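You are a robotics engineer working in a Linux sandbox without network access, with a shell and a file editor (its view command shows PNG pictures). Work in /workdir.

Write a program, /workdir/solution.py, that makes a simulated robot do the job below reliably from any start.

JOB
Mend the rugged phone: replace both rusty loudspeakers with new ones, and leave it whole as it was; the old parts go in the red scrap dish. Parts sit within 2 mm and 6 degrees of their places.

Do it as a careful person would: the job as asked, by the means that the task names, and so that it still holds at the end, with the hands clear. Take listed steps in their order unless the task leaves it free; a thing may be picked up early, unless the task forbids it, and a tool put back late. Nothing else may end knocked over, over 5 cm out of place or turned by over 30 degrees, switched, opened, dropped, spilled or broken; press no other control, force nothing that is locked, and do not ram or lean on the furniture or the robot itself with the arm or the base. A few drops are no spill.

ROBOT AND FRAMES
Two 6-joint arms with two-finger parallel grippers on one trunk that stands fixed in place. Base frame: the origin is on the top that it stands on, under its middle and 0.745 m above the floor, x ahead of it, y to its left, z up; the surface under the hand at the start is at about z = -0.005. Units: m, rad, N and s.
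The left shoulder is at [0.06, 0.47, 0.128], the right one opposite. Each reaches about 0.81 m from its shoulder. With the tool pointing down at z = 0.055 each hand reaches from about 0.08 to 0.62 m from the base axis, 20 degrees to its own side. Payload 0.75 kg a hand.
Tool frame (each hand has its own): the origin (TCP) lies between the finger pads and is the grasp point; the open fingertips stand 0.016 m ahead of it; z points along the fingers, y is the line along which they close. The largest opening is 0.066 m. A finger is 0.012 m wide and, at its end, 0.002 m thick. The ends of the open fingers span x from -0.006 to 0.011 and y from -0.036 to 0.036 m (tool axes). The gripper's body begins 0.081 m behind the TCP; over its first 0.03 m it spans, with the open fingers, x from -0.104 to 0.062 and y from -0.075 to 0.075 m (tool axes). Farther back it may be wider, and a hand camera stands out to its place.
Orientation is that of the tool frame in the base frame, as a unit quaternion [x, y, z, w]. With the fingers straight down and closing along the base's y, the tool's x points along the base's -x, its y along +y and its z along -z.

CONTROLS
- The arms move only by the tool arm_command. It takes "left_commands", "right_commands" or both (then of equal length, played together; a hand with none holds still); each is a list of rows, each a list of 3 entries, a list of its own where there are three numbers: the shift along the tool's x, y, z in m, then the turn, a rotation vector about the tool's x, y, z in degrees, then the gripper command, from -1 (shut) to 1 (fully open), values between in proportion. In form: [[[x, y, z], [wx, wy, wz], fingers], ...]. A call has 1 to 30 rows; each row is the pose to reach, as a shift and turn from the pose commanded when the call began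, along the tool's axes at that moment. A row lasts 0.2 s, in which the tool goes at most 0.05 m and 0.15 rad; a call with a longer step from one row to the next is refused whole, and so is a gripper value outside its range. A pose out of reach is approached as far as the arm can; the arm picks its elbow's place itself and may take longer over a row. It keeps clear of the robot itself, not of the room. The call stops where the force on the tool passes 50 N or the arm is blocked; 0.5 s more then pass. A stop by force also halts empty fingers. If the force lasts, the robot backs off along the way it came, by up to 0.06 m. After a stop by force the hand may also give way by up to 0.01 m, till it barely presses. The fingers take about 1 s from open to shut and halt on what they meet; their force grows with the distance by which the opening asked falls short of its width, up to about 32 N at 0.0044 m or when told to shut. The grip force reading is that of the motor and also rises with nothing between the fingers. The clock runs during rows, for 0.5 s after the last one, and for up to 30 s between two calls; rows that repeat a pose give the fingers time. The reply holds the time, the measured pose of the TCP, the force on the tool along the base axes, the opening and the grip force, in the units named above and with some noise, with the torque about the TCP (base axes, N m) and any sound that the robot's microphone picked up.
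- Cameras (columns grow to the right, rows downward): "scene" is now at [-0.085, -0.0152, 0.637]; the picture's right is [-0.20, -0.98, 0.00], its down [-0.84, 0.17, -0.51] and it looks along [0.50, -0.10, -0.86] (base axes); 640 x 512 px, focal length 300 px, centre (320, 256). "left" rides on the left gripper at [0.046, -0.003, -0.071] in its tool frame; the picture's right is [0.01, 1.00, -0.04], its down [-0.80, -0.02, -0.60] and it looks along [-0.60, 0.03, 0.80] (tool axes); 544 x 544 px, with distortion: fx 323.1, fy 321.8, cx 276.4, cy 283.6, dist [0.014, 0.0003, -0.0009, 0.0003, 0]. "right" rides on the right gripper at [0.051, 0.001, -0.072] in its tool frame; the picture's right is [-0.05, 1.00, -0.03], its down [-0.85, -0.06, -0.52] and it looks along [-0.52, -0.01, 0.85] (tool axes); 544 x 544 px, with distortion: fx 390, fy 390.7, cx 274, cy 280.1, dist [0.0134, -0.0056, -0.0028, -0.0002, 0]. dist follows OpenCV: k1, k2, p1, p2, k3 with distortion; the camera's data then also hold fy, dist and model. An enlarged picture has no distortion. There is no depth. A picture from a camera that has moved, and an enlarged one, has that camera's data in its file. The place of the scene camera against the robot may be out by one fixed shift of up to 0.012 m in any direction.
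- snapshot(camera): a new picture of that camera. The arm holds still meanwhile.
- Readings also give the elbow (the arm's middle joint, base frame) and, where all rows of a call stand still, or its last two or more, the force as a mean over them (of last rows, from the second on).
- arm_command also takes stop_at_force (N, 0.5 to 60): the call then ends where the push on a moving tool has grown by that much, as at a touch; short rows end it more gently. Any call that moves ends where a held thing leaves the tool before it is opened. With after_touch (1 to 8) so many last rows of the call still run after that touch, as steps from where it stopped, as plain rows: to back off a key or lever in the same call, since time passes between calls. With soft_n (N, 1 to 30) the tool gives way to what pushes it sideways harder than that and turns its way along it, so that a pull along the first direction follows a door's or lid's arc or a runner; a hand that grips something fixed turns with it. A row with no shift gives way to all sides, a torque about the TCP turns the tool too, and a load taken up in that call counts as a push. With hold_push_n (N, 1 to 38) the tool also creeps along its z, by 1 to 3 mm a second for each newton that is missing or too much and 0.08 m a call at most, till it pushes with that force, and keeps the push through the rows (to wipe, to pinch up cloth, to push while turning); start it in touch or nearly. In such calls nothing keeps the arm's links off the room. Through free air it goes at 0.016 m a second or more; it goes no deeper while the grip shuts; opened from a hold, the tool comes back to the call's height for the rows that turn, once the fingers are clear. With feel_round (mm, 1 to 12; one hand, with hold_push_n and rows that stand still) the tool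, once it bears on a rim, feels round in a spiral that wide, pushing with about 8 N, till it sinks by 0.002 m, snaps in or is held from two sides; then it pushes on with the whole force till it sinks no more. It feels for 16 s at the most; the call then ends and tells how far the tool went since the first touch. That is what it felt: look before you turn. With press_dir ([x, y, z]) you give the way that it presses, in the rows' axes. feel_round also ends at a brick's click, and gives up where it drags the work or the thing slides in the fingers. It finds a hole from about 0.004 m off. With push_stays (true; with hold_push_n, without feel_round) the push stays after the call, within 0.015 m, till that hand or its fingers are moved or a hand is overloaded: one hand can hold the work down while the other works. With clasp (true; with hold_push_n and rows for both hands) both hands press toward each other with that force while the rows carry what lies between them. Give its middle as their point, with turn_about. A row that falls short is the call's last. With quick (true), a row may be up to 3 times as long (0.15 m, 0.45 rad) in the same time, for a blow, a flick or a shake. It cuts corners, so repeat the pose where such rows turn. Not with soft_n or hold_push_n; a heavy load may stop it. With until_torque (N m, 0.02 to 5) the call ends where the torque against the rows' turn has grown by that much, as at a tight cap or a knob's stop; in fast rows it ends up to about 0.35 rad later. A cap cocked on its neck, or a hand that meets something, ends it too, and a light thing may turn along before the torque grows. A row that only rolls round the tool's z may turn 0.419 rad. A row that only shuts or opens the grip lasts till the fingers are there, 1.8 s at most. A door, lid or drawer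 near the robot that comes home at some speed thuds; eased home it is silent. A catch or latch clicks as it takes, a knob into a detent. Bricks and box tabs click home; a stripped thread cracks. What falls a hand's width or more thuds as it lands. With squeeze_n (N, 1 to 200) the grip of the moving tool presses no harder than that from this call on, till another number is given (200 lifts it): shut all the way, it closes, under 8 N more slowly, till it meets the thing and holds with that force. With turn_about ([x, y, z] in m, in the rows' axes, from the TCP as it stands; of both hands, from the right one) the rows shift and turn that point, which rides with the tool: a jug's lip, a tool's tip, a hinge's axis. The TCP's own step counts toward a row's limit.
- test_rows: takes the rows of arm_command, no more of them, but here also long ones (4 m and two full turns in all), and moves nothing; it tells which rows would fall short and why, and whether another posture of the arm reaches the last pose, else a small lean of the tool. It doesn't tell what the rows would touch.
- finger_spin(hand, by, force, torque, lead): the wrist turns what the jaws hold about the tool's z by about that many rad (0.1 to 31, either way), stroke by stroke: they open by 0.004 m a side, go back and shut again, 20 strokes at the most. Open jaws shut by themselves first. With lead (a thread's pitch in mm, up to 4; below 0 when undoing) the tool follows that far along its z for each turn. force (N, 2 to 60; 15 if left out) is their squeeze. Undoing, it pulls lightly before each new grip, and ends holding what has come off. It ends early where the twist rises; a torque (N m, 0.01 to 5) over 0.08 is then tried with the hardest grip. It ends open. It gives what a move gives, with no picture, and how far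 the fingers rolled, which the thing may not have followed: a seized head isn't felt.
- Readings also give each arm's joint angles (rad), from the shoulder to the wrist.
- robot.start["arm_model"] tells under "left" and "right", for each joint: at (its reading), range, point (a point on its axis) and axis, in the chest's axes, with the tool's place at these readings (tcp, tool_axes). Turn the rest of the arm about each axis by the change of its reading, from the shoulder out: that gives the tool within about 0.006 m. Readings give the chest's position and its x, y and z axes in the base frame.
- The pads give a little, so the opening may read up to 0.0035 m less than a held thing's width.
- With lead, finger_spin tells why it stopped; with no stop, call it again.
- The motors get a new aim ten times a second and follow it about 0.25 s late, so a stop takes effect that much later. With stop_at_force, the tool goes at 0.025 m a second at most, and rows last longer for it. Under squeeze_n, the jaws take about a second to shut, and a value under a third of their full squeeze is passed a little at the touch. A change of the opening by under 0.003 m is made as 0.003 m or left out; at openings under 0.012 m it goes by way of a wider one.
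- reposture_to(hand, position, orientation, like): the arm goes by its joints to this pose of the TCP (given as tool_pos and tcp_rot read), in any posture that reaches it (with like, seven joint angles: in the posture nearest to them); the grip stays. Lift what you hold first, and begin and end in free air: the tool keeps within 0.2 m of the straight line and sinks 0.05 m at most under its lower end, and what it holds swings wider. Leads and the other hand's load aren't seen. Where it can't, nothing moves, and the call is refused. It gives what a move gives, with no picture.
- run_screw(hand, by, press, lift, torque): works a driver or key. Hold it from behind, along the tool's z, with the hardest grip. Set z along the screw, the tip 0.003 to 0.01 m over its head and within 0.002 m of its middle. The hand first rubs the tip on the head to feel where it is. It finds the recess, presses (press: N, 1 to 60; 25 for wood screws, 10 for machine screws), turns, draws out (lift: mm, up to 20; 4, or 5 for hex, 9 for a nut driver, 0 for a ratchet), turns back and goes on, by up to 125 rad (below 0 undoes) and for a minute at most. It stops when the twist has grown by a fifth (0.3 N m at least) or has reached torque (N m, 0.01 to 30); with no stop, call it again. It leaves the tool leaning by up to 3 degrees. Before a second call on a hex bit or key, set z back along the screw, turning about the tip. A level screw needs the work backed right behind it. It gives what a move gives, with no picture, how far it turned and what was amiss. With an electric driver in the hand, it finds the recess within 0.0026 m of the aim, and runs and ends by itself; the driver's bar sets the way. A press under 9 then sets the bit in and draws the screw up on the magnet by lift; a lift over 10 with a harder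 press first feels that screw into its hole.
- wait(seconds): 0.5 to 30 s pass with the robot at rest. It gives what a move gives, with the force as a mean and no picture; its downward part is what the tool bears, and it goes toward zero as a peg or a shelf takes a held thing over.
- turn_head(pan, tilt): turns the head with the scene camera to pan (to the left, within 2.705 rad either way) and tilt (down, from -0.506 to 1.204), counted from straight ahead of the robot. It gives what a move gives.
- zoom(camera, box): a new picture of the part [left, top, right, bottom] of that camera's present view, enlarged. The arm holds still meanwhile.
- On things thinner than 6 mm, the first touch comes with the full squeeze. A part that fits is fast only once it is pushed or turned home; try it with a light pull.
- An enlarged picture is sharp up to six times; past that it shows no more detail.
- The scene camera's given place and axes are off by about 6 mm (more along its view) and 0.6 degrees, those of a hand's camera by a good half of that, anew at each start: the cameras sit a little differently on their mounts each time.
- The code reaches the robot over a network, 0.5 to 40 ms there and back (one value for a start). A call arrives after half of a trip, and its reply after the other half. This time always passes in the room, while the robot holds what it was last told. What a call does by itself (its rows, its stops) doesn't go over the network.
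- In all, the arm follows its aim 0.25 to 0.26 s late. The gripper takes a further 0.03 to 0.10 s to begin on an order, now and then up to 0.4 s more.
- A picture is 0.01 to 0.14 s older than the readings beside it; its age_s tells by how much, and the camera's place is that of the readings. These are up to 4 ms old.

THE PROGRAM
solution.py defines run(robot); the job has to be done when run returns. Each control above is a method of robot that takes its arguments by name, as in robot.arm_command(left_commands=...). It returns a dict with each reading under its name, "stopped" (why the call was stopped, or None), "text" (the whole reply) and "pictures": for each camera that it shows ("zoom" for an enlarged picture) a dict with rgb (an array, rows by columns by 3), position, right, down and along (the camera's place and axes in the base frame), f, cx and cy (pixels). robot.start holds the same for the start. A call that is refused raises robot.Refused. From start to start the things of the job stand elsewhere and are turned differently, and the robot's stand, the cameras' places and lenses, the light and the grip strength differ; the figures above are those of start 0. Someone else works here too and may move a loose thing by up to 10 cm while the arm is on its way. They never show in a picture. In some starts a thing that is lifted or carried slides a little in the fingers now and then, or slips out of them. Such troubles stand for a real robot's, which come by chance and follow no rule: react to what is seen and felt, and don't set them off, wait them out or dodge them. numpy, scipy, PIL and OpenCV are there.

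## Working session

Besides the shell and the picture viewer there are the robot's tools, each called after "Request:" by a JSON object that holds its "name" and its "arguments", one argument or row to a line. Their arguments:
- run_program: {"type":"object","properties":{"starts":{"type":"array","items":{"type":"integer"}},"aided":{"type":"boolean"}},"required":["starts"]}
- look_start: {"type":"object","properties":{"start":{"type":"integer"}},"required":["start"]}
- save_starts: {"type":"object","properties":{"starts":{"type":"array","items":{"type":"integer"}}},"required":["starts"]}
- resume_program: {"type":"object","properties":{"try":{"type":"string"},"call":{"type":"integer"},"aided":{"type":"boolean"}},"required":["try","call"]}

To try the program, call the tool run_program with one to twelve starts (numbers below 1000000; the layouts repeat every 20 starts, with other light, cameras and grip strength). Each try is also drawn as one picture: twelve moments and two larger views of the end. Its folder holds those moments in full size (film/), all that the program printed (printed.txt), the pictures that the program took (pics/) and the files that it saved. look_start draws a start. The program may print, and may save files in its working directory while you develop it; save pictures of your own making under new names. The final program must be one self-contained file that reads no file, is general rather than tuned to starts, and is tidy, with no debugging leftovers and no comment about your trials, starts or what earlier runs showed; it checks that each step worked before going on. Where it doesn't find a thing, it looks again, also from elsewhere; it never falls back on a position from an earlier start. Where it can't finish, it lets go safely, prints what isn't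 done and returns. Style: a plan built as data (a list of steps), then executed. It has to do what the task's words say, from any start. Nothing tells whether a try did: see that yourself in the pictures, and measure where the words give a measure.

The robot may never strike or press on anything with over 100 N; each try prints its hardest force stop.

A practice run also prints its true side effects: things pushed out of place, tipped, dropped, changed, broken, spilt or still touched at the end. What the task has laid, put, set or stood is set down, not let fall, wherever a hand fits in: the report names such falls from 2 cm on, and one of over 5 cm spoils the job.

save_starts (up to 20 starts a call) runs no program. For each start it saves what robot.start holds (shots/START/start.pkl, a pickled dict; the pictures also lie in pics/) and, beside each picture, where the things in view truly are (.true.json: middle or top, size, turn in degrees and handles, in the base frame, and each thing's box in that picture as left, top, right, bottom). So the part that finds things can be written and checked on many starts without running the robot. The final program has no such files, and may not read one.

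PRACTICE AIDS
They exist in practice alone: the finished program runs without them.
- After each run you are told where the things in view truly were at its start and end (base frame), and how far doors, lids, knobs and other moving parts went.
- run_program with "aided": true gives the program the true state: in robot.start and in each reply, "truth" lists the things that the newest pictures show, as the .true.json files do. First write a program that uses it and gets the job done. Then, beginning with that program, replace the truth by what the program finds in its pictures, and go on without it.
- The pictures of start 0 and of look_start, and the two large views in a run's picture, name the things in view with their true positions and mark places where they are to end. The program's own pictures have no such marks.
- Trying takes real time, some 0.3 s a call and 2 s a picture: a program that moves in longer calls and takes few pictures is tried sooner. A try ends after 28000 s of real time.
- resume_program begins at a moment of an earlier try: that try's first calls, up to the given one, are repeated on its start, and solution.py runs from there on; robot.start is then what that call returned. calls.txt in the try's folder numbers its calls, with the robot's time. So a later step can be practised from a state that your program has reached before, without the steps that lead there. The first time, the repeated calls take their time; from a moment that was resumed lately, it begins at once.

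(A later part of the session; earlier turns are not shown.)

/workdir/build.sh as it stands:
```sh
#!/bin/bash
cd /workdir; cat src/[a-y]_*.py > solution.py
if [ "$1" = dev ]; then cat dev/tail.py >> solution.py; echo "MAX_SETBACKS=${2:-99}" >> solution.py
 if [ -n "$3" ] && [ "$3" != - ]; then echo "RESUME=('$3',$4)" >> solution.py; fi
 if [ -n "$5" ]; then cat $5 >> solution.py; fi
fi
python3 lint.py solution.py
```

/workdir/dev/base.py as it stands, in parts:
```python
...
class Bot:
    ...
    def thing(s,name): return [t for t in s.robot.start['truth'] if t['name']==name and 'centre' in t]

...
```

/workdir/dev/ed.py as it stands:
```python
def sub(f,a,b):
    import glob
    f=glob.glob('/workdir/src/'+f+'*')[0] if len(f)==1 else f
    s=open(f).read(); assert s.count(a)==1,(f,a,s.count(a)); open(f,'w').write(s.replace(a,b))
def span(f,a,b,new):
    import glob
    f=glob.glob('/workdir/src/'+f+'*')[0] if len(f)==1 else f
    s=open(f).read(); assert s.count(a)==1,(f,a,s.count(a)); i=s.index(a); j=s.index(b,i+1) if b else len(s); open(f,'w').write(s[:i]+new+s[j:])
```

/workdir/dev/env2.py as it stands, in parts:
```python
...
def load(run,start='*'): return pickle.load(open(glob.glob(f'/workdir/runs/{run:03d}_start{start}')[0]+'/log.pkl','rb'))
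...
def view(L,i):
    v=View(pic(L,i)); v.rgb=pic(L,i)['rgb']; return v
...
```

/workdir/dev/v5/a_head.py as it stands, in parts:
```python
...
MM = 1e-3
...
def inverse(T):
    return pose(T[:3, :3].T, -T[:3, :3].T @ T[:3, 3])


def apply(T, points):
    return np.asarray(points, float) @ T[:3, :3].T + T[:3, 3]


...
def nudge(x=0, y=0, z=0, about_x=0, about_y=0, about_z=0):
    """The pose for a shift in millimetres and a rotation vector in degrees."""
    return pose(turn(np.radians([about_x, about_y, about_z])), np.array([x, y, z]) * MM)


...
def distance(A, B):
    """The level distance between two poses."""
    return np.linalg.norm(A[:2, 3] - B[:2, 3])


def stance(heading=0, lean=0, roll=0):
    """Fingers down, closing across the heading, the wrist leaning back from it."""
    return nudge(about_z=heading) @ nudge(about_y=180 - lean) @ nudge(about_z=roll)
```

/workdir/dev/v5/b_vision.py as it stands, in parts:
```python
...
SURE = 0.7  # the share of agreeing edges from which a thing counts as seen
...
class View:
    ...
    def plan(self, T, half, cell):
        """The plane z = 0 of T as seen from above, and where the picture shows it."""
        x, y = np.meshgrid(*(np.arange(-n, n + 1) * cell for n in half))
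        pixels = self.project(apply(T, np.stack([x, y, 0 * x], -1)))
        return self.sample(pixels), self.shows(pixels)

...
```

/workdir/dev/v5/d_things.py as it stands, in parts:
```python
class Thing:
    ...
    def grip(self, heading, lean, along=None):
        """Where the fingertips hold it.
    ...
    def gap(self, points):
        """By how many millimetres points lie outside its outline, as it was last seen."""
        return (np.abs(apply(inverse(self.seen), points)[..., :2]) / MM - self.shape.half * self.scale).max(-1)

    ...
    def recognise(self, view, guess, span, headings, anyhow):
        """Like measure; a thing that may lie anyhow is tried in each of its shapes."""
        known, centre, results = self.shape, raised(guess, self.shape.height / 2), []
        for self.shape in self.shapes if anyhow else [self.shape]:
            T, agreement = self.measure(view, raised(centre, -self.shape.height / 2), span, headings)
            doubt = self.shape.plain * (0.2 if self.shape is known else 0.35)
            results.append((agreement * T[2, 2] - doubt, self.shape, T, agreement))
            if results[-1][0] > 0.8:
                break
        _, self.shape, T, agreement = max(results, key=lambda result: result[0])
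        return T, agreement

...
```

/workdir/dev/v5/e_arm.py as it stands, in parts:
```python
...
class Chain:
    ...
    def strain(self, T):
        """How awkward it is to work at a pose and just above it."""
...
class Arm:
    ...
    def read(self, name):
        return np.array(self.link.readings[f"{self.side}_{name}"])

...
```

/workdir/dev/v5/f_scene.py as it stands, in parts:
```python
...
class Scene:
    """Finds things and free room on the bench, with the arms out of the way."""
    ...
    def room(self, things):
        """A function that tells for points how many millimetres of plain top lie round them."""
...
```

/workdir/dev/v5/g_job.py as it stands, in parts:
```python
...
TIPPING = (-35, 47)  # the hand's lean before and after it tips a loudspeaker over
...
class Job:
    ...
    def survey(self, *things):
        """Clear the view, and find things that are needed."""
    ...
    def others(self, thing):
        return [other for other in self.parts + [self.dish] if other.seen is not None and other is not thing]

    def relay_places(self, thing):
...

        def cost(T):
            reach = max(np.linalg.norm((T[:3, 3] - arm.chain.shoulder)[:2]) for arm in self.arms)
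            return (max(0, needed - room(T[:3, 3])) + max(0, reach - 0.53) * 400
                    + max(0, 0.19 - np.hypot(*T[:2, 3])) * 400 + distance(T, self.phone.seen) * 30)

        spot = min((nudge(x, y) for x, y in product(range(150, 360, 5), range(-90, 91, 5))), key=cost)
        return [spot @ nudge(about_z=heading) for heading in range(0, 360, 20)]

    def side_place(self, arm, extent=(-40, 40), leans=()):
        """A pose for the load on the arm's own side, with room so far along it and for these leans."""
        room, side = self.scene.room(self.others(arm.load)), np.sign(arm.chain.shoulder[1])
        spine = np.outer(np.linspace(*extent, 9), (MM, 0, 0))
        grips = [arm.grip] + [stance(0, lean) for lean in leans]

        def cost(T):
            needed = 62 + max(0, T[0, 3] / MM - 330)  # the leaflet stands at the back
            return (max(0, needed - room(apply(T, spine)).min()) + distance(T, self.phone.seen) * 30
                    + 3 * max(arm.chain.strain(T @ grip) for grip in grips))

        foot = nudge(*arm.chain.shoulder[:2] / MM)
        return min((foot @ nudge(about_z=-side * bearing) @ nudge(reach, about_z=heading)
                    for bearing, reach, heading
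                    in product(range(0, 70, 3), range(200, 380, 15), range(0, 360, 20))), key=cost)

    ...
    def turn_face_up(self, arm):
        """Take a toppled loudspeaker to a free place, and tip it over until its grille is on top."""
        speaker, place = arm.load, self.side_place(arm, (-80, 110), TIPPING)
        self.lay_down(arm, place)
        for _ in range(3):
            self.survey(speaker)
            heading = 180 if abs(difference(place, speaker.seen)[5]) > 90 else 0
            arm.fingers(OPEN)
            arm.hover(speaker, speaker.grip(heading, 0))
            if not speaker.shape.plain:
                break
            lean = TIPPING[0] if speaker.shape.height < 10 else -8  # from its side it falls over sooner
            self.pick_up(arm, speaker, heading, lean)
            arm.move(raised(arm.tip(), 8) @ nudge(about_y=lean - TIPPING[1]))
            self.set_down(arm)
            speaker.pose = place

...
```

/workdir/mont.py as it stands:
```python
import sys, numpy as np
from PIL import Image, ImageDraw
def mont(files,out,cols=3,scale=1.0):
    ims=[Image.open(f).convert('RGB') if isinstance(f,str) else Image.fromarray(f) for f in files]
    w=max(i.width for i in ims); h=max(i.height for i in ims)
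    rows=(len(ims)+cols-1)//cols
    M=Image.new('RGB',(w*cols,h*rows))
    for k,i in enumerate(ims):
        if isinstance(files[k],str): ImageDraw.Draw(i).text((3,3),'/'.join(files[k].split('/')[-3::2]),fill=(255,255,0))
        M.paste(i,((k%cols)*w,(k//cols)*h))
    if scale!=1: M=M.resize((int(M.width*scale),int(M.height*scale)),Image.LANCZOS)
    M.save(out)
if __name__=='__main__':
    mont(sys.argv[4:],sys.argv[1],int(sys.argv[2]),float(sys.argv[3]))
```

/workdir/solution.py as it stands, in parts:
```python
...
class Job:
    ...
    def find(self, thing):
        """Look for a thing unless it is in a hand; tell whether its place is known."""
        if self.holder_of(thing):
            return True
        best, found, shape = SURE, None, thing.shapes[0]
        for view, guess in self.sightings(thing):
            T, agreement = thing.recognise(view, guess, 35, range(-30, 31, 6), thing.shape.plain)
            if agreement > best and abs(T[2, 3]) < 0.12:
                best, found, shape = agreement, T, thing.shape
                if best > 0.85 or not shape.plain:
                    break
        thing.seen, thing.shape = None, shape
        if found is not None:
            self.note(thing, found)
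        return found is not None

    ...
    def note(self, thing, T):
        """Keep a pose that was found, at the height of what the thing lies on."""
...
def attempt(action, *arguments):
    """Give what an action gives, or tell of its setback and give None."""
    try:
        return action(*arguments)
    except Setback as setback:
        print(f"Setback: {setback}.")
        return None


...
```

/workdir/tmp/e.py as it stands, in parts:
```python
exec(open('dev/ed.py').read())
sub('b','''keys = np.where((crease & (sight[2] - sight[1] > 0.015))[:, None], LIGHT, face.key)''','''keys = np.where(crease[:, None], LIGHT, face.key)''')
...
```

View /workdir/tmp/a.png

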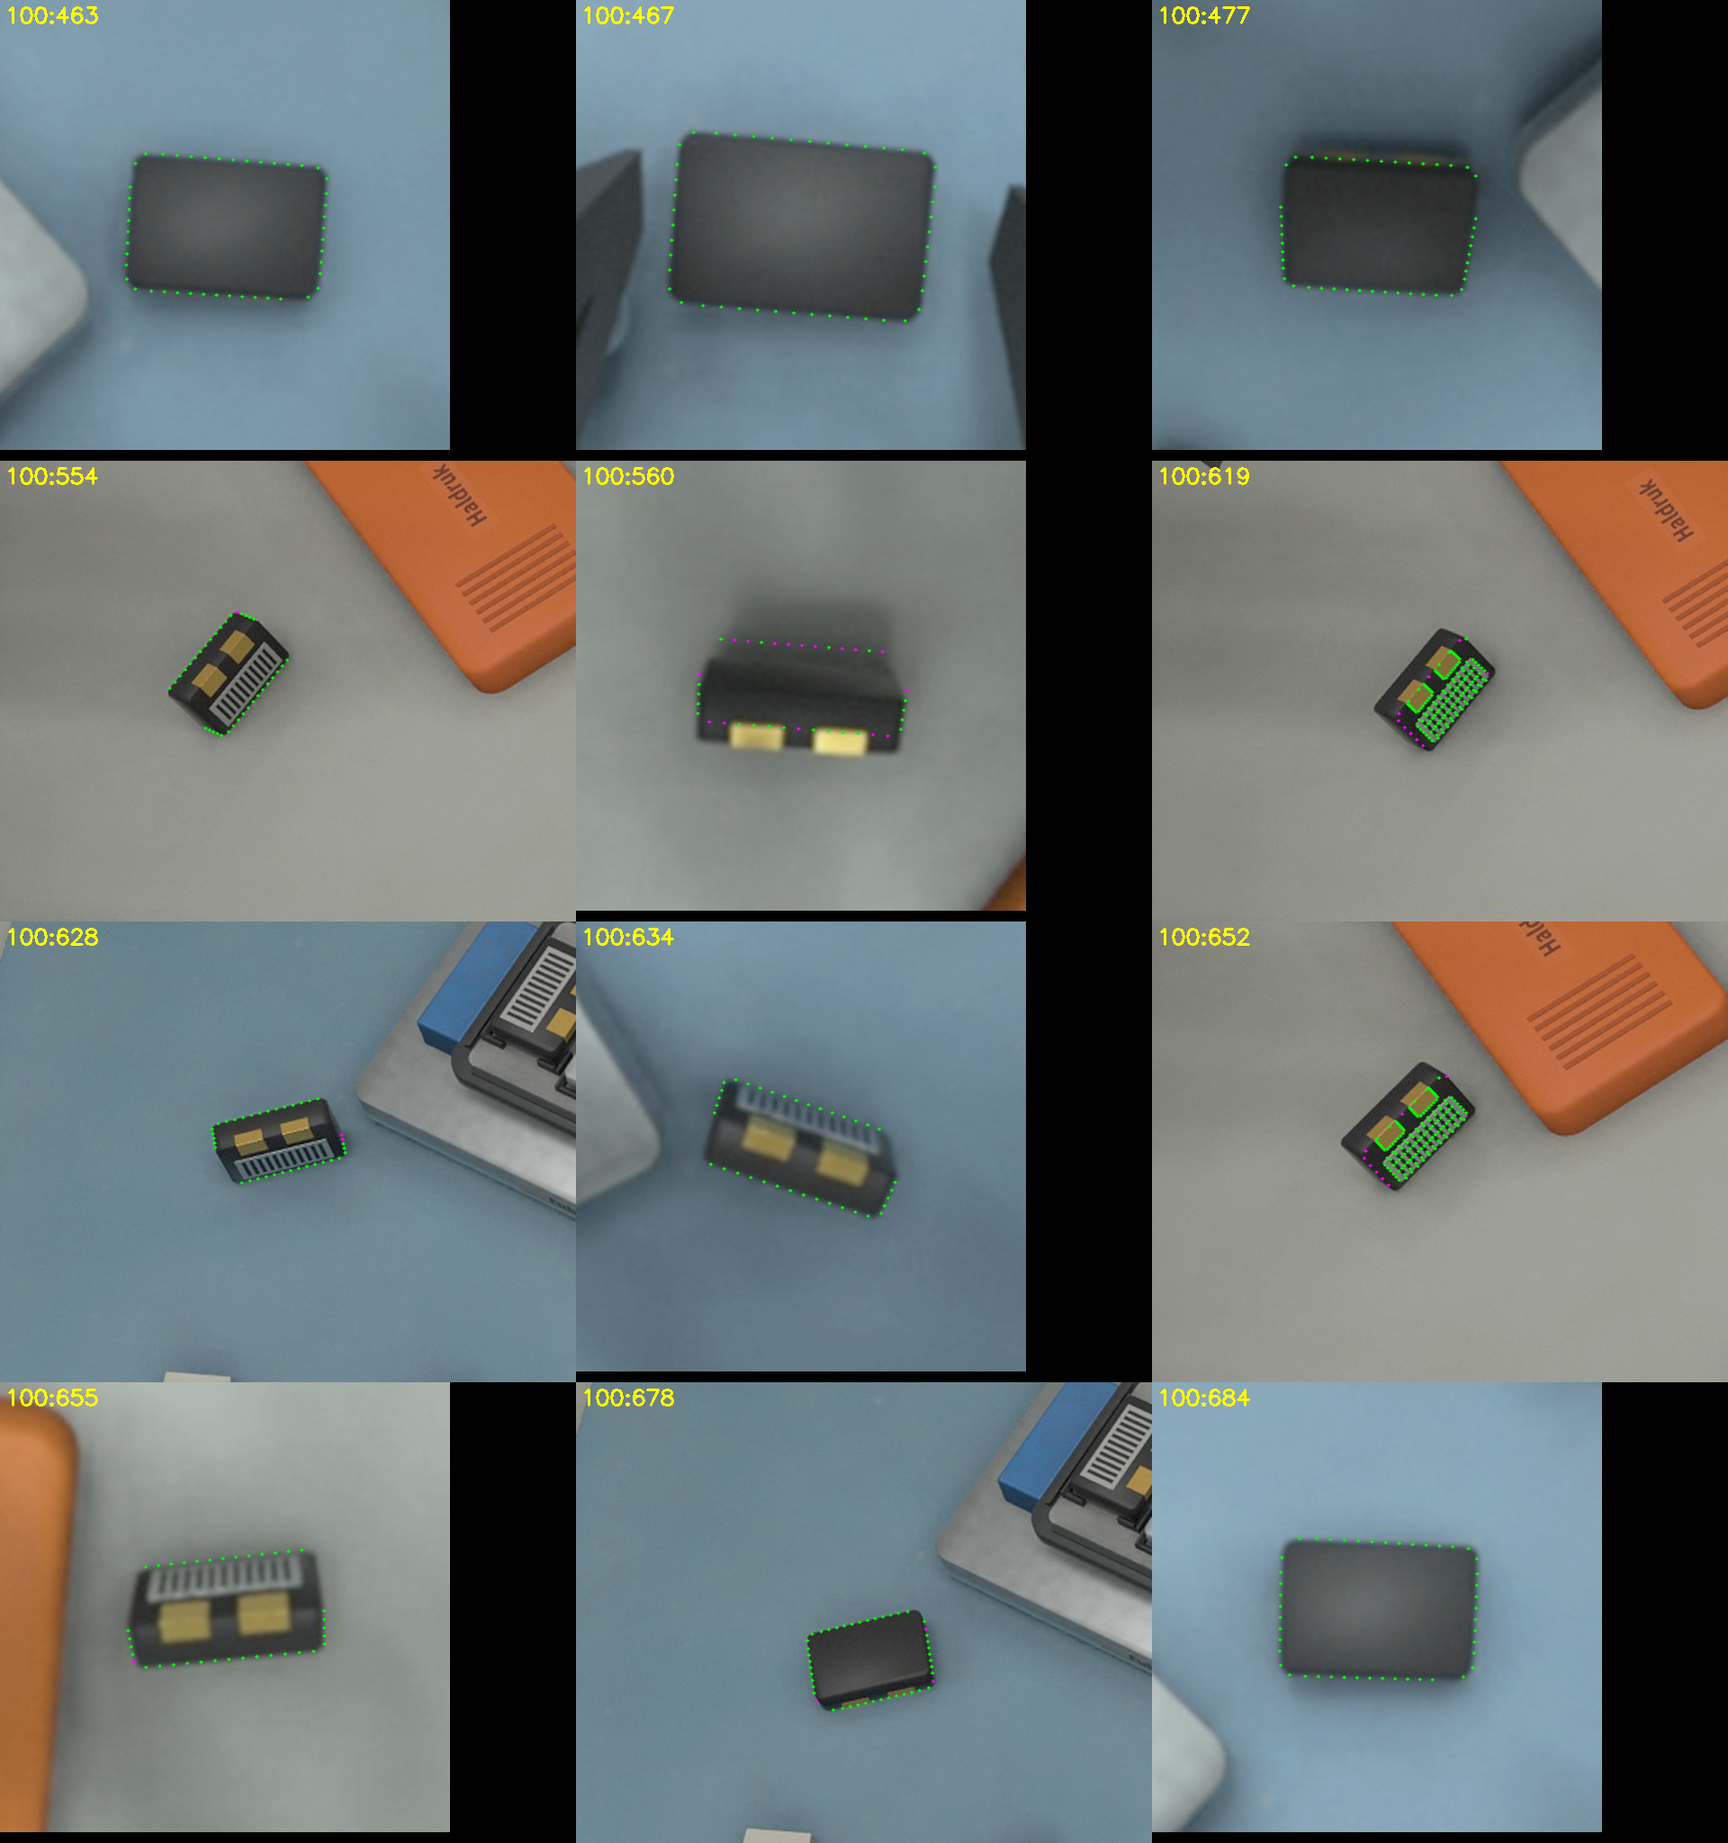

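```bash
cd /workdir && awk '($1>=491 && $1<=516) || ($1>=678 && $1<=722)' runs/047_start100/trace.txt | grep settle; echo; W=150 ./tr 47 100 | grep -v '^[0-9]* c[0-9]' | awk '$1>877' | grep -v 'PHONE\|settle\|seat_err' | head -70; echo; W=150 ./tr 47 118 | grep -v '^[0-9]* c[0-9]' | grep -B22 'not come to rest'
```

```text
496    settle 1 [0.5 0.2 0.8] [-0.  -0.2  0.1]
499    settle 1 [ 0.5 -0.3  6. ] [0.3 0.3 0.3]
503    settle 1 [-0.   0.2  6.7] [0.  0.3 0.3]
508    settle 2 [ 0.3 -0.2  6.5] [0.4 0.2 0.3]
513    settle 2 [ 0.  -0.3  6.9] [0.5 0.2 0.4]
683    settle 1 [-0.4 -0.1  0.8] [-0.  -0.   0.1]
697    settle 12 [-0.2  0.8 -0.6] [-0.3 -0.1  0.1]
707    settle 7 [-0.3 -0.2  1.5] [-0.   0.1 -0.1]
714    settle 4 [ 0.  -0.2  2.3] [ 0.1 -0.2  0.1]
719    settle 2 [ 0.8 -0.9  4.4] [ 0.4 -0.3 -0.1]

881 m747 left NEW 0.26 [-25.4 11.2 -44.6 0.5 -37.1 4.1]
881 m748 left NEW1 1.0 [5.6 2.9 0.7 0.4 -15.4 2.2]
881 m749 left NEW2 0.0 [3.4 2. 2.3 -0.3 0.2 2.5]
884 m750 left NEW1 1.0 [0.5 -0.7 0.1 -0.2 1.1 -0.1]
886 m751 left NEW1 1.0 [0 -0.4 0.2 -0.1 2.4 0.1]
888 m752 left NEW1 1.0 [-0.2 -0.3 -0.2 0.3 2.9 -0.2]
889 grasp w 0.029 of 30.2 hold [-0.3 -0.8 -0.8 -0.1 -9.1 0.3] head 180 lean 0 q [1.1 0.1 2.2 0 0.9 -1.7]
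891 - turn_face_up left
891 - lay_down left 
907 lower 31.4/2 29.2/2 28.0/2 25.7/2 23.6/3 21.6/2 19.9/3 18.3/2 15.5/3 15.4/16
914 m753 scene NEW 0.2 [-1.7 1.5 -7.1 2.6 -23.9 -4.3]
914 m754 scene NEW1 0.85 [-1.7 -0.1 7.2 0.1 -1.2 -1.1]
914 m755 scene NEW2 0.33 [35.2 -14.6 51.6 -0.4 0.5 -0.7]
918 m756 left NEW 0.29 [2.7 0.3 -7.5 3.6 -21.9 2.1]
918 m757 left NEW1 0.94 [2.6 -0.1 -7.6 -0.2 -20.9 1.3]
918 m758 left NEW2 0.25 [-0.8 -1.1 -3.9 0.6 -0.6 -12.2]
918 - pick_up left new loudspeaker 0 -35
922 m759 left NEW 0.22 [-8.3 1.5 -28.2 37.8 9.2 -3.3]
922 m760 left NEW1 1.0 [-8.6 2.2 4.5 0.5 6.7 1.4]
922 m761 left NEW2 0.05 [-1.6 4.9 -10.7 -0.4 0.2 21.8]
925 m762 left NEW1 1.0 [1. 0.1 0 -0.3 0.1 0.2]
927 m763 left NEW1 1.0 [0.1 0.4 0 -0.3 -1.5 -0.1]
932 m764 left NEW1 1.0 [0.2 0.3 0.6 0.4 -1.6 0.1]
933 grasp w 0.0288 of 30.2 hold [-0.1 0.1 -0.3 0.1 -3.8 0.2] head 0 lean -35 q [0.8 0 2.6 -0.7 1. -0.6]
945 lower 34.6/3 32.3/2 30.5/2 28.3/2 26.7/2 24.8/2 22.8/5 22.7/13 22.6/19
953 m765 scene NEW 0.76 [2.6 -3.1 9.1 16.9 -7.1 -16.2]
953 m766 scene NEW1 0.88 [-7.2 -3. 7.4 16. -8.6 -15.9]
953 m767 scene NEW2 0.76 [-15.8 -1.4 -2.3 0.7 -1.3 -0.3]
957 m768 left NEW 0.3 [15.5 -2.2 -35.9 -1.6 39.7 23.2]
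957 m769 left NEW1 0.55 [-2.7 -5.6 1.4 -19.2 -24.5 12. ]
957 m770 left NEW2 0.57 [0.3 -2.7 -3. 2.6 -1.6 19.8]
957 SETBACK the new loudspeaker is not where it was
959 == fit_speaker 2
964 m772 scene NEW 0.93 [8.4 -8.2 19.6 -2. 0.5 0.1]
965 m773 scene NEW 0.77 [6.1 0.2 11.5 17.9 -4.4 0.7]
965 - pick_up left new loudspeaker 180 0
968 m774 left NEW 0.69 [1.6 -3. -10.5 5.8 -35.5 17.3]
968 m775 left NEW1 0.71 [1.5 -2.8 7. 6.7 -39.1 16.7]
968 m776 left NEW2 0.97 [-3. -4.4 0 0.1 -0.5 18.2]
971 m777 left NEW2 0.9 [1.2 0.6 0.3 -0.2 -0.4 0.2]
973 m778 left NEW2 0.85 [-0.1 0.1 0 -0.2 -0.4 0 ]
976 m779 left NEW2 0.82 [-0.1 0.4 0.6 0 -0.4 0.1]
977 grasp w 0.029 of 30.2 hold [0.4 0 0.1 0.5 -1.6 0 ] head 180 lean 0 q [ 0.2 -0.2 2.6 0 0.8 1.4]
979 - turn_face_up left
979 - lay_down left 
991 lower 30.7/3 29.2/2 26.9/2 25.6/5 25.6/10
999 m780 scene NEW 0.28 [-7.7 -1.7 5.8 8.2 36.9 8.2]
999 m781 scene NEW1 0.93 [-10.6 -2.2 10 10.8 31.5 10 ]
999 m782 scene NEW2 0.86 [-9.1 -2.6 10.4 1.2 -0.7 -0.1]
1003 m783 left NEW 0.27 [-0.5 2. 15.2 4.4 37.6 5.2]
1003 m784 left NEW1 0.74 [1.4 2.4 12.2 0.2 38.1 0.7]
1003 m785 left NEW2 1.0 [6.5 2.6 4.6 0 0 0.3]
1003 - pick_up left new loudspeaker 0 -8
1007 m786 left NEW 0.27 [11.4 7.6 -24.1 -27.9 35.6 -23.6]
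1007 m787 left NEW1 0.74 [-0.2 2.1 9.1 3. 54. 3.3]
1007 m788 left NEW2 1.0 [4.5 2.2 0.9 0 0 0.1]
1010 m789 left NEW2 1.0 [-0.7 -0.4 0.6 0 0 0.2]
1012 m790 left NEW2 1.0 [0.1 0.2 0 0 0 -0.1]
1015 m791 left NEW2 1.0 [0.1 -0.5 0.4 0 0 -0.1]
1016 grasp w 0.029 of 30.2 hold [0.1 0.5 0.4 0.1 -0.1 0 ] head 0 lean -8 q [0.9 0.1 2.2 0.2 0.9 1.2]
1029 lower 41.6/3 39.9/3 37.4/2 35.4/2 33.6/3 31.7/2 29.5/2 27.5/3 27.1/5 27.0/11
1036 m792 scene NEW 0.96 [-23.4 -0.7 8.3 -0.8 -0.3 -2.6]
1040 m793 left NEW 0.96 [5. 3. 1.6 -0.1 0.7 1.1]
1040 == fit_speaker 2
1045 m795 scene NEW 0.93 [6.9 -6.8 16.3 -1.2 0.6 -0.1]
1046 m796 scene NEW 0.96 [-8.3 -3.6 7.3 0 -1.1 -1. ]
1046 - pick_up left new loudspeaker 180 0
1050 m797 left NEW 1.0 [6. 2.8 -0.1 1. -0.6 0.7]
1053 m798 left NEW 1.0 [0.4 -0.4 0 -0.3 -0.1 0.1]
1055 m799 left NEW 1.0 [0 -0.4 0 -0.3 0 0 ]

228 - lay_down left 
231 SETBACK DROP rusty loudspeaker left the tool [227. 85. 57.]
233 == scrap 2
236 m256 scene PHONE 0.99 [2.4 -5. 8.6 0 -0.2 0 ]
237 m257 scene DISH 0.96 [-0.1 0 0.2 -1.7 5.6 0.1]
238 m258 scene RUSTY 1.0 [-35.8 -12.3 -31.3 -2.8 0.3 8.2]
239 m259 scene RUSTY 0.28 [4.3 33.5 55.2 3.1 -0.4 -2.7]
239 m260 scene RUSTY1 0.86 [-4. -8.5 -13. -2.7 0.7 -1.1]
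239 m261 scene RUSTY2 0.28 [11.2 34.9 44.2 0.1 -0.3 -1.5]
239 - pick_up right rusty loudspeaker 180 24
244 m262 right RUSTY 1.0 [-6.8 -9.7 -2.7 -0.8 0.5 2.1]
247 m263 right RUSTY 1.0 [-0.5 -0.5 -0.1 0 1.2 -0.1]
250 settle 2 [1.3 0 1.9] [ 0.1 -0.1 0.1]
251 m264 right RUSTY 1.0 [0.1 -0.6 -0.2 0.1 0 0.2]
254 settle 2 [1.6 1.8 10.4] [ 0.3 -0.8 -0.2]
257 m265 right RUSTY 1.0 [0.2 0 0.5 0.1 0 -0.1]
259 settle 2 [1.2 2.3 9.6] [0.3 -0.9 -0.2]
262 m266 right RUSTY 1.0 [0.1 -0.2 0 -0.1 -0.1 0 ]
274 settle 12 [-3.2 0.9 0.4] [-0.2 0.1 -0.2]
277 m267 right RUSTY 1.0 [-0.4 -0.5 0 0 0 0 ]
289 settle 12 [-2.5 1. 0.6] [-0.2 0 -0.1]
292 m268 right RUSTY 1.0 [0.1 0.4 -0.1 0 0.2 0 ]
292 SETBACK the hand does not come to rest at the rusty loudspeaker
```

```bash
cd /workdir && cat dev/env2.py; ls tmp/*.py; ls runs | tail -40 | tr '\n' ' '; df -h /workdir | tail -1
```

```text
import sys,glob,json,pickle,os,time; sys.path[:0]=['/workdir']
for f in sorted(glob.glob('/workdir/src/[a-y]_*.py')): exec(compile(open(f).read(),f,'exec'))
from mont import mont
np.set_printoptions(precision=2,suppress=True,linewidth=200)
def load(run,start='*'): return pickle.load(open(glob.glob(f'/workdir/runs/{run:03d}_start{start}')[0]+'/log.pkl','rb'))
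def pic(L,i):
    p=list(L[i][2]['pictures'].values())[0]
    return p if 'rgb' in p else {**p,'rgb':cv2.imdecode(p['jpg'],1)[...,::-1].copy()}
def meas(run,start='*'): return pickle.load(open(glob.glob(f'/workdir/runs/{run:03d}_start{start}')[0]+'/meas.pkl','rb'))
def mview(L,m):
    v=view(L,m['idx']); v.pose=m['cam']; v.clear=np.unpackbits(m['clear']).reshape(v.clear.shape); t=mthing(m['shape']); t.scale=m['scale']; return v,t
def view(L,i):
    v=View(pic(L,i)); v.rgb=pic(L,i)['rgb']; return v
if os.path.exists('/workdir/tmp/a.png'): os.remove('/workdir/tmp/a.png')
def lastr(L,i):
    while 'left_tool_pos' not in L[i][2]: i-=1
    return L[i][2]
def truths(r,name): return [pose(turn(UP*np.radians(t['yaw'])),t['centre'][:2]+t['foot_top_z'][:1]) for t in r['truth'] if t['name']==name and 'centre' in t]
def overlay(v,T,E,k=2,crop=None,col=(0,255,0)):
    im=cv2.resize((255*(v.rgb/255.)**.7).astype(np.uint8),None,fx=k,fy=k,interpolation=cv2.INTER_CUBIC)
    uv,n,off,c=v.trace(T,E,2); sh=v.shows(uv)
    for p,o,cc in zip((uv[sh]+.5)*k-.5,off[sh],c[sh]):
        cv2.circle(im,(int(p[0]*8),int(p[1]*8)),10,col if abs(o)<1 and cc>4 else (255,0,255),-1,cv2.LINE_AA,3)
    if crop:
        c=np.clip(((uv[sh].min(0)+uv[sh].max(0))/2*k).astype(int)-crop//2,0,None) if sh.any() else (0,0); im=im[c[1]:c[1]+crop,c[0]:c[0]+crop]
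    return np.ascontiguousarray(im)
OPEN_PHONE=PHONE
def mthing(n):
    k=int(n[-1]) if n[-1].isdigit() else 0; n=n.rstrip('0123')
    t=Thing('x',globals()[n],*{'NEW':toppled(BLACK,NOT_BLUE),'RUSTY':toppled(STEEL, LIGHT, enhance=rustiness)}.get(n,[])); t.shape=t.shapes[k]; return t
tmp/an1.py
tmp/an2.py
tmp/an3.py
tmp/an4.py
tmp/b1.py
tmp/b2.py
tmp/cand.py
tmp/col.py
tmp/cov.py
tmp/dens.py
tmp/drop.py
tmp/e.py
tmp/exp.py
tmp/falsep.py
tmp/fing.py
tmp/fov.py
tmp/glob_.py
tmp/jaw.py
tmp/jaw2.py
tmp/key.py
tmp/pin.py
tmp/pin2.py
tmp/pl.py
tmp/q.py
tmp/res.py
tmp/rooms.py
tmp/slip.py
tmp/slips.py
tmp/smoke.py
tmp/sp.py
tmp/stats.py
tmp/t.py
tmp/t1.py
tmp/t2.py
tmp/t3.py
tmp/t4.py
tmp/t5.py
041_start37 041_start42 042_start100 042_start101 042_start102 042_start103 042_start104 042_start105 042_start106 042_start107 043_start101 044_start101 045_start108 045_start109 045_start110 045_start111 045_start112 045_start113 045_start114 045_start115 045_start116 045_start117 045_start118 045_start119 046_start100 046_start101 046_start106 046_start109 046_start112 046_start115 046_start117 046_start118 047_start100 047_start101 047_start106 047_start109 047_start112 047_start115 047_start117 047_start118 /dev/vda        252G  8.3G   73G  11% /
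```

```bash
cd /workdir && cat > tmp/side.py <<'E'
exec(open('/workdir/dev/env2.py').read())
import io
class U(pickle.Unpickler):
    def persistent_load(self,k): return globals().get(k)
ims=[]
for d in sorted(glob.glob('runs/047_*'))+sorted(glob.glob('runs/045_start11[0134]')):
    S=pickle.load(open(d+'/states.pkl','rb')); L=pickle.load(open(d+'/log.pkl','rb'))
    k=[k for k,v in S.items() if k!='start' and v[0]==('fit_speaker',(2,))][0]
    job=U(io.BytesIO(S[k][1])).load()
    i=max(j for j in range(k+1) if L[j][0]=='snapshot' and L[j][1]['camera']=='scene')
    job.scene.overview=v=view(L,i)
    half=np.array([110,200]); plan,_=v.plan(inverse(v.pose)@Scene.MIDDLE,half,2.5*MM); im=np.ascontiguousarray(plan.astype(np.uint8))
    px=lambda p:tuple(np.round(apply(inverse(Scene.MIDDLE),p)[:2]/MM/2.5+half).astype(int))
    for arm in job.arms:
        arm.load=[t for t in job.new if t not in job.pressed][0]; arm.grip=arm.load.grip(0,0)
        T=job.side_place(arm,(-80,110),TIPPING); room=job.scene.room(job.others(arm.load))
        print(d,arm.side,(T[:2,3]*1e3).round(),room(apply(T,np.outer(np.linspace(-80,110,9),(MM,0,0)))).round(),round(max(arm.chain.strain(T@stance(0,l)) for l in TIPPING),1))
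        cv2.arrowedLine(im,px(apply(T,(-.08,0,0))),px(apply(T,(.11,0,0))),(255,255,0),1); cv2.circle(im,px(T[:3,3]),4,(255,0,0),-1)
    ims.append(np.ascontiguousarray(im.transpose(1,0,2)[::-1,::-1]))
mont(ims,'tmp/a.png',3,1.2)
E
python3 tmp/side.py
```

```text
runs/047_start100 left [212. 206.] [10. 22. 31. 21. 18. 28. 41. 32. 10.] 2.6
runs/047_start100 right [ 329. -413.] [ 58.  75.  92. 110. 128. 110.  90.  75.  58.] 4.3
runs/047_start101 left [275. 470.] [32. 58. 81. 67. 52. 43. 42. 52. 66.] 3.7
runs/047_start101 right [ 307. -390.] [ 88. 102. 118. 135. 121. 103.  91.  79.  62.] 4.4
runs/047_start106 left [182. 258.] [15. 20. 28. 34. 21. 22. 25. 20. 16.] 2.8
runs/047_start106 right [ 329. -413.] [ 58.  75.  92. 110. 128. 121.  98.  78.  58.] 4.3
runs/047_start109 left [210. 239.] [25. 26. 22. 13. 14. 25. 16. 15. 14.] 3.4
runs/047_start109 right [ 298. -332.] [ 63.  85. 100. 115. 135. 150. 150. 132. 112.] 2.7
runs/047_start112 left [141. 287.] [70. 90. 80. 60. 45. 32. 29. 38. 34.] 4.3
runs/047_start112 right [ 317. -371.] [ 62.  81. 100. 122. 142. 125. 105.  85.  65.] 2.7
runs/047_start115 left [194. 265.] [21. 38. 22. 14. 22. 13. 10. 15. 11.] 2.8
runs/047_start115 right [ 317. -371.] [ 57.  78. 100. 123. 143. 121.  99.  78.  56.] 2.7
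runs/047_start117 left [261. 221.] [19. 22. 38. 60. 65. 58. 45. 35. 20.] 2.5
runs/047_start117 right [ 252. -233.] [35. 55. 60. 62. 67. 68. 57. 49. 37.] 4.2
runs/047_start118 left [321. 259.] [32. 52. 50. 40. 30. 21. 16. 18. 18.] 4.1
runs/047_start118 right [ 311. -403.] [ 70.  88. 105. 120. 120. 105.  89.  75.  62.] 4.4
runs/045_start110 left [298. 256.] [30. 47. 30. 23. 23. 25. 23. 23. 16.] 2.5
runs/045_start110 right [ 311. -403.] [ 70.  88. 105. 120. 109.  95.  84.  74.  60.] 4.4
runs/045_start111 left [275. 470.] [70. 95. 95. 95. 88. 78. 75. 78. 72.] 3.7
runs/045_start111 right [ 142. -287.] [70. 88. 68. 48. 32. 30. 35. 45. 56.] 4.3
runs/045_start113 left [264. 286.] [15.  8. 10. 13.  5. 22. 41. 36. 20.] 2.7
runs/045_start113 right [ 224. -288.] [ 62.  72.  80.  85.  87.  95. 106. 124. 139.] 2.8
runs/045_start114 left [250. 408.] [71. 61. 50. 40. 33. 30. 38. 45. 30.] 4.3
runs/045_start114 right [ 209. -336.] [88. 75. 60. 46. 45. 46. 54. 71. 86.] 4.3
```

View /workdir/tmp/a.png

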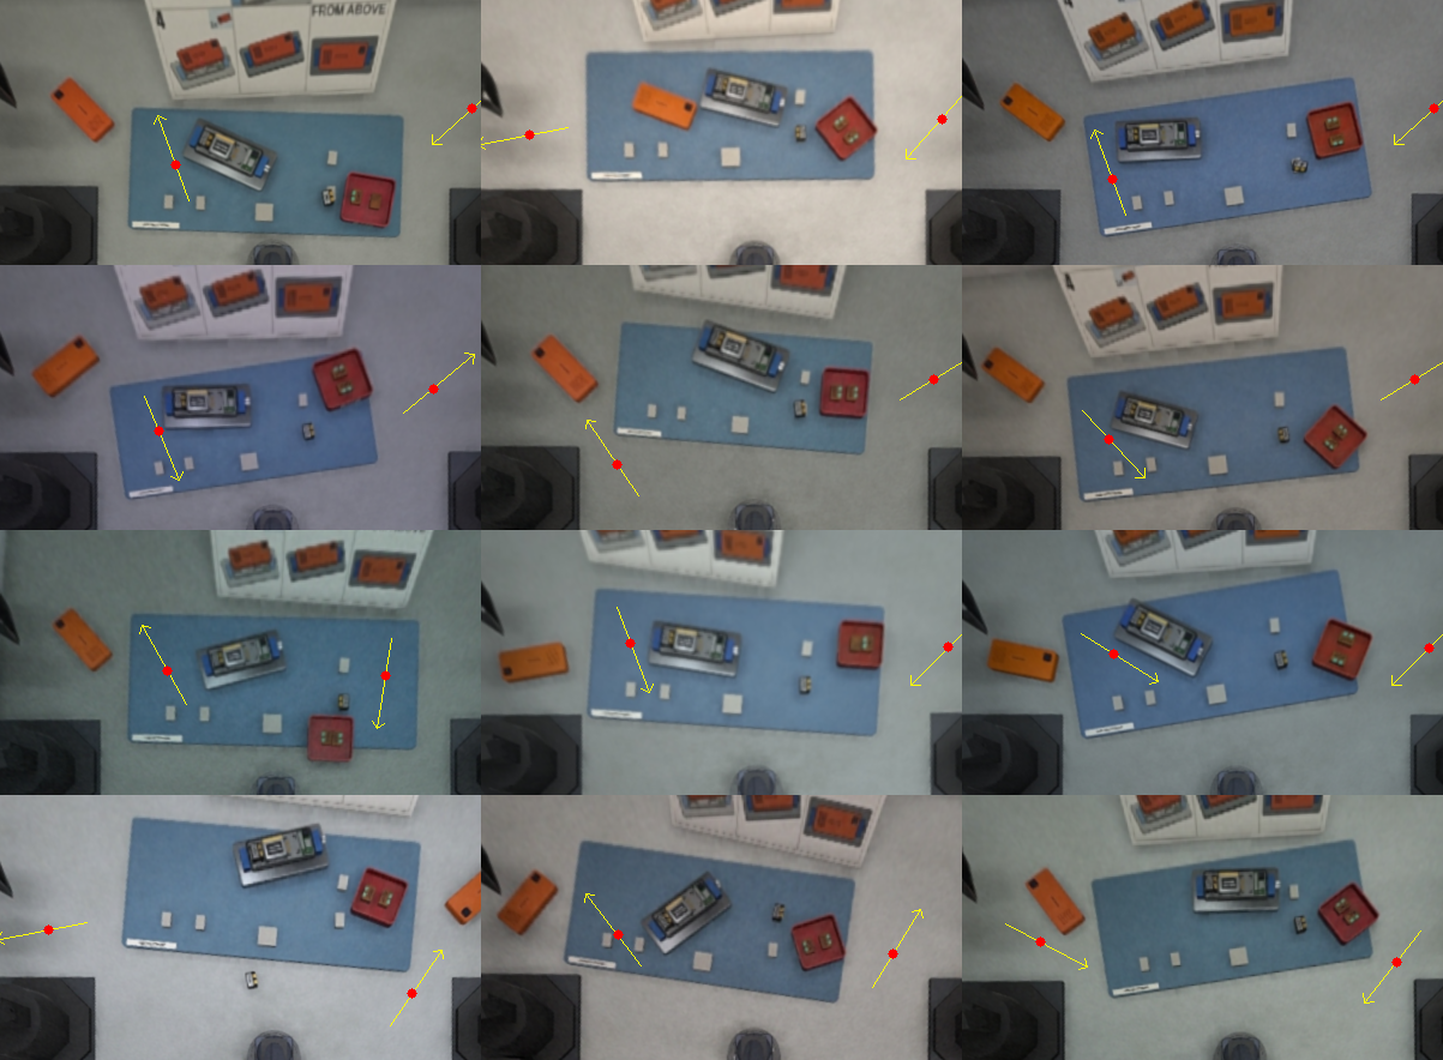

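```bash
cd /workdir && python3 - <<'E'
exec(open('dev/ed.py').read())
span('g','''        def cost(T):
            needed = 62''','''        foot = nudge(*arm''','''        def cost(T):
            needed = 62 + max(0, T[0, 3] / MM - 330)  # the leaflet stands at the back
            lacking = np.maximum(0, needed - room(apply(T, spine)))
            return (lacking.max() + lacking[4] + max(0, 50 - self.phone.gap(apply(T, spine)).min())
                    + 30 * distance(T, self.phone.seen) + 3 * max(arm.chain.strain(T @ grip) for grip in grips))

''')
sub('d','''            doubt = self.shape.plain * (0.2 if self.shape is known else 0.35)
''','''            doubt = (0.2 if self.shape is known else 0.35) if self.shape.plain else 0.5 * (agreement < SURE)
''')
sub('g','''        speaker, place = arm.load, self.side_place(arm, (-80, 110), TIPPING)
''','''        self.survey()
        speaker, place = arm.load, self.side_place(arm, (-80, 110), TIPPING)
''')
E
python3 tmp/side.py | grep left
```

```text
runs/047_start100 left [260. 470.] [16. 28. 40. 56. 70. 65. 58. 55. 57.] 5.4
runs/047_start101 left [260. 470.] [33. 58. 80. 76. 64. 58. 58. 67. 73.] 4.3
runs/047_start106 left [260. 470.] [10. 16. 22. 33. 44. 54. 53. 54. 43.] 5.4
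runs/047_start109 left [214. 280.] [12. 35. 46. 48. 47. 35. 19. 12. 10.] 5.3
runs/047_start112 left [132. 283.] [29. 28. 38. 56. 78. 92. 72. 52. 32.] 5.4
runs/047_start115 left [141. 287.] [ 0.  2. 13. 22. 36. 22. 12.  2.  2.] 4.3
runs/047_start117 left [261. 221.] [19. 22. 38. 60. 65. 58. 45. 35. 20.] 2.5
runs/047_start118 left [307. 291.] [10. 21. 30. 42. 51. 29.  5.  0.  2.] 4.2
runs/045_start110 left [274. 297.] [ 9.  2. 20. 38. 56. 41. 28. 24.  5.] 2.7
runs/045_start111 left [275. 470.] [70. 95. 95. 95. 88. 78. 75. 78. 72.] 3.7
runs/045_start113 left [132. 283.] [ 0.  0. 20. 41. 63. 82. 65. 42. 18.] 4.3
runs/045_start114 left [266. 187.] [16. 16. 19. 35. 58. 78. 64. 42. 18.] 2.4
```

View /workdir/tmp/a.png

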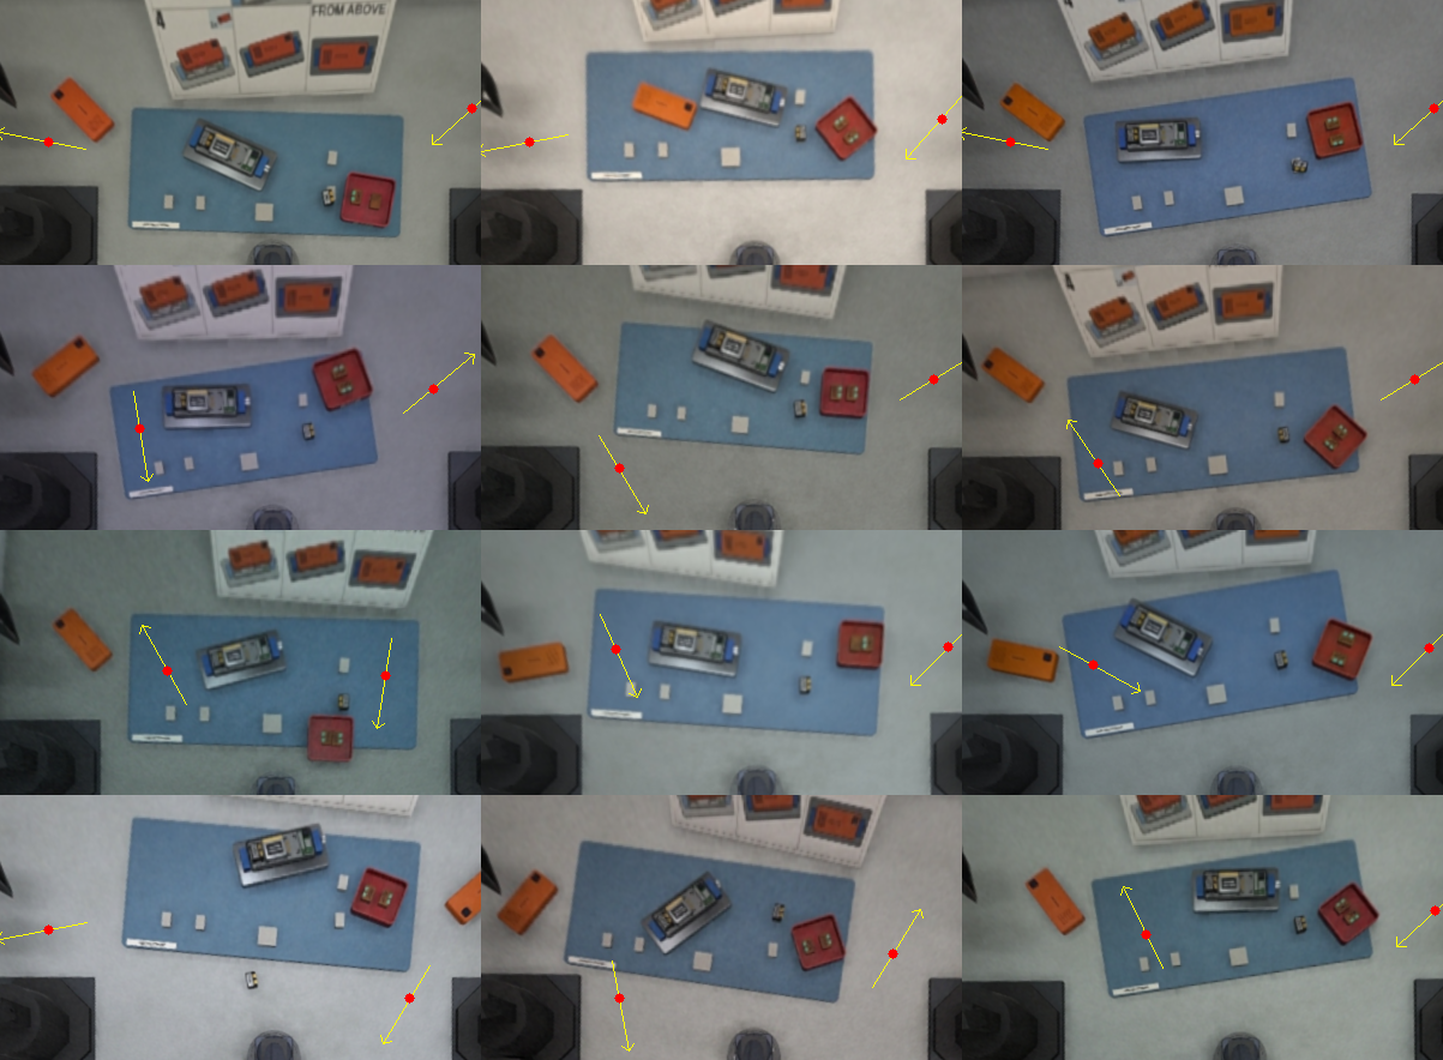

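```bash
cd /workdir && python3 - <<'E'
exec(open('dev/ed.py').read())
sub('g','''        self.survey()
        speaker, place = arm.load''','''        speaker, place = arm.load''')
sub('g','''        thing.seen, thing.shape = None, shape
        if found is not None:
            self.note(thing, found)
''','''        thing.shape = shape
        if found is not None:
            self.note(thing, found)
        elif thing is not self.phone:  # the hands keep clear of where the phone stood
            thing.seen = None
''')
sub('g','''    except Setback as setback:
        print''','''    except (Setback, np.linalg.LinAlgError, cv2.error) as setback:
        print''')
E
./build.sh; python3 lint.py solution.py x; awk 'length>110{print FILENAME": "FNR": "length}' src/*; cat lint.py | head -30
```

```text
src/d_things.py: 34: 111
src/d_things.py: 103: 111
src/g_job.py: 22: 117
src/g_job.py: 129: 112
src/g_job.py: 290: 111
# reports global names that are used but never defined, and definitions never used
import sys,ast,builtins,symtable,re
src=open(sys.argv[1]).read(); top=symtable.symtable(src,'x','exec')
have={s.get_name() for s in top.get_symbols() if s.is_assigned() or s.is_imported() or s.is_namespace()}|set(dir(builtins))
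def walk(t):
    for s in t.get_symbols():
        if s.is_global() and s.is_referenced() and s.get_name() not in have: print('UNDEFINED',s.get_name(),'in',t.get_name())
    for c in t.get_children(): walk(c)
walk(top)
for n in ast.walk(ast.parse(src)):
    if isinstance(n,ast.ClassDef):
        mine={f.name for f in n.body if isinstance(f,ast.FunctionDef)}|{a.attr for a in ast.walk(n) if isinstance(a,ast.Attribute) and isinstance(a.ctx,ast.Store)}|{a.id for b in n.body if isinstance(b,(ast.Assign,ast.AnnAssign)) for a in ast.walk(b) if isinstance(a,ast.Name)}
        for a in ast.walk(n):
            if isinstance(a,ast.Attribute) and isinstance(a.value,ast.Name) and a.value.id=='self' and a.attr not in mine and not n.bases: print('NO ATTR',n.name,a.attr,a.lineno)
if len(sys.argv)>2:
    for name in set(re.findall(r'def (\w+)',src))|set(re.findall(r'^([A-Z_]+) =',src,re.M)):
        if len(re.findall(r'\b'+name+r'\b',src))<2 and name not in('run','__init__'): print('UNUSED',name)
```

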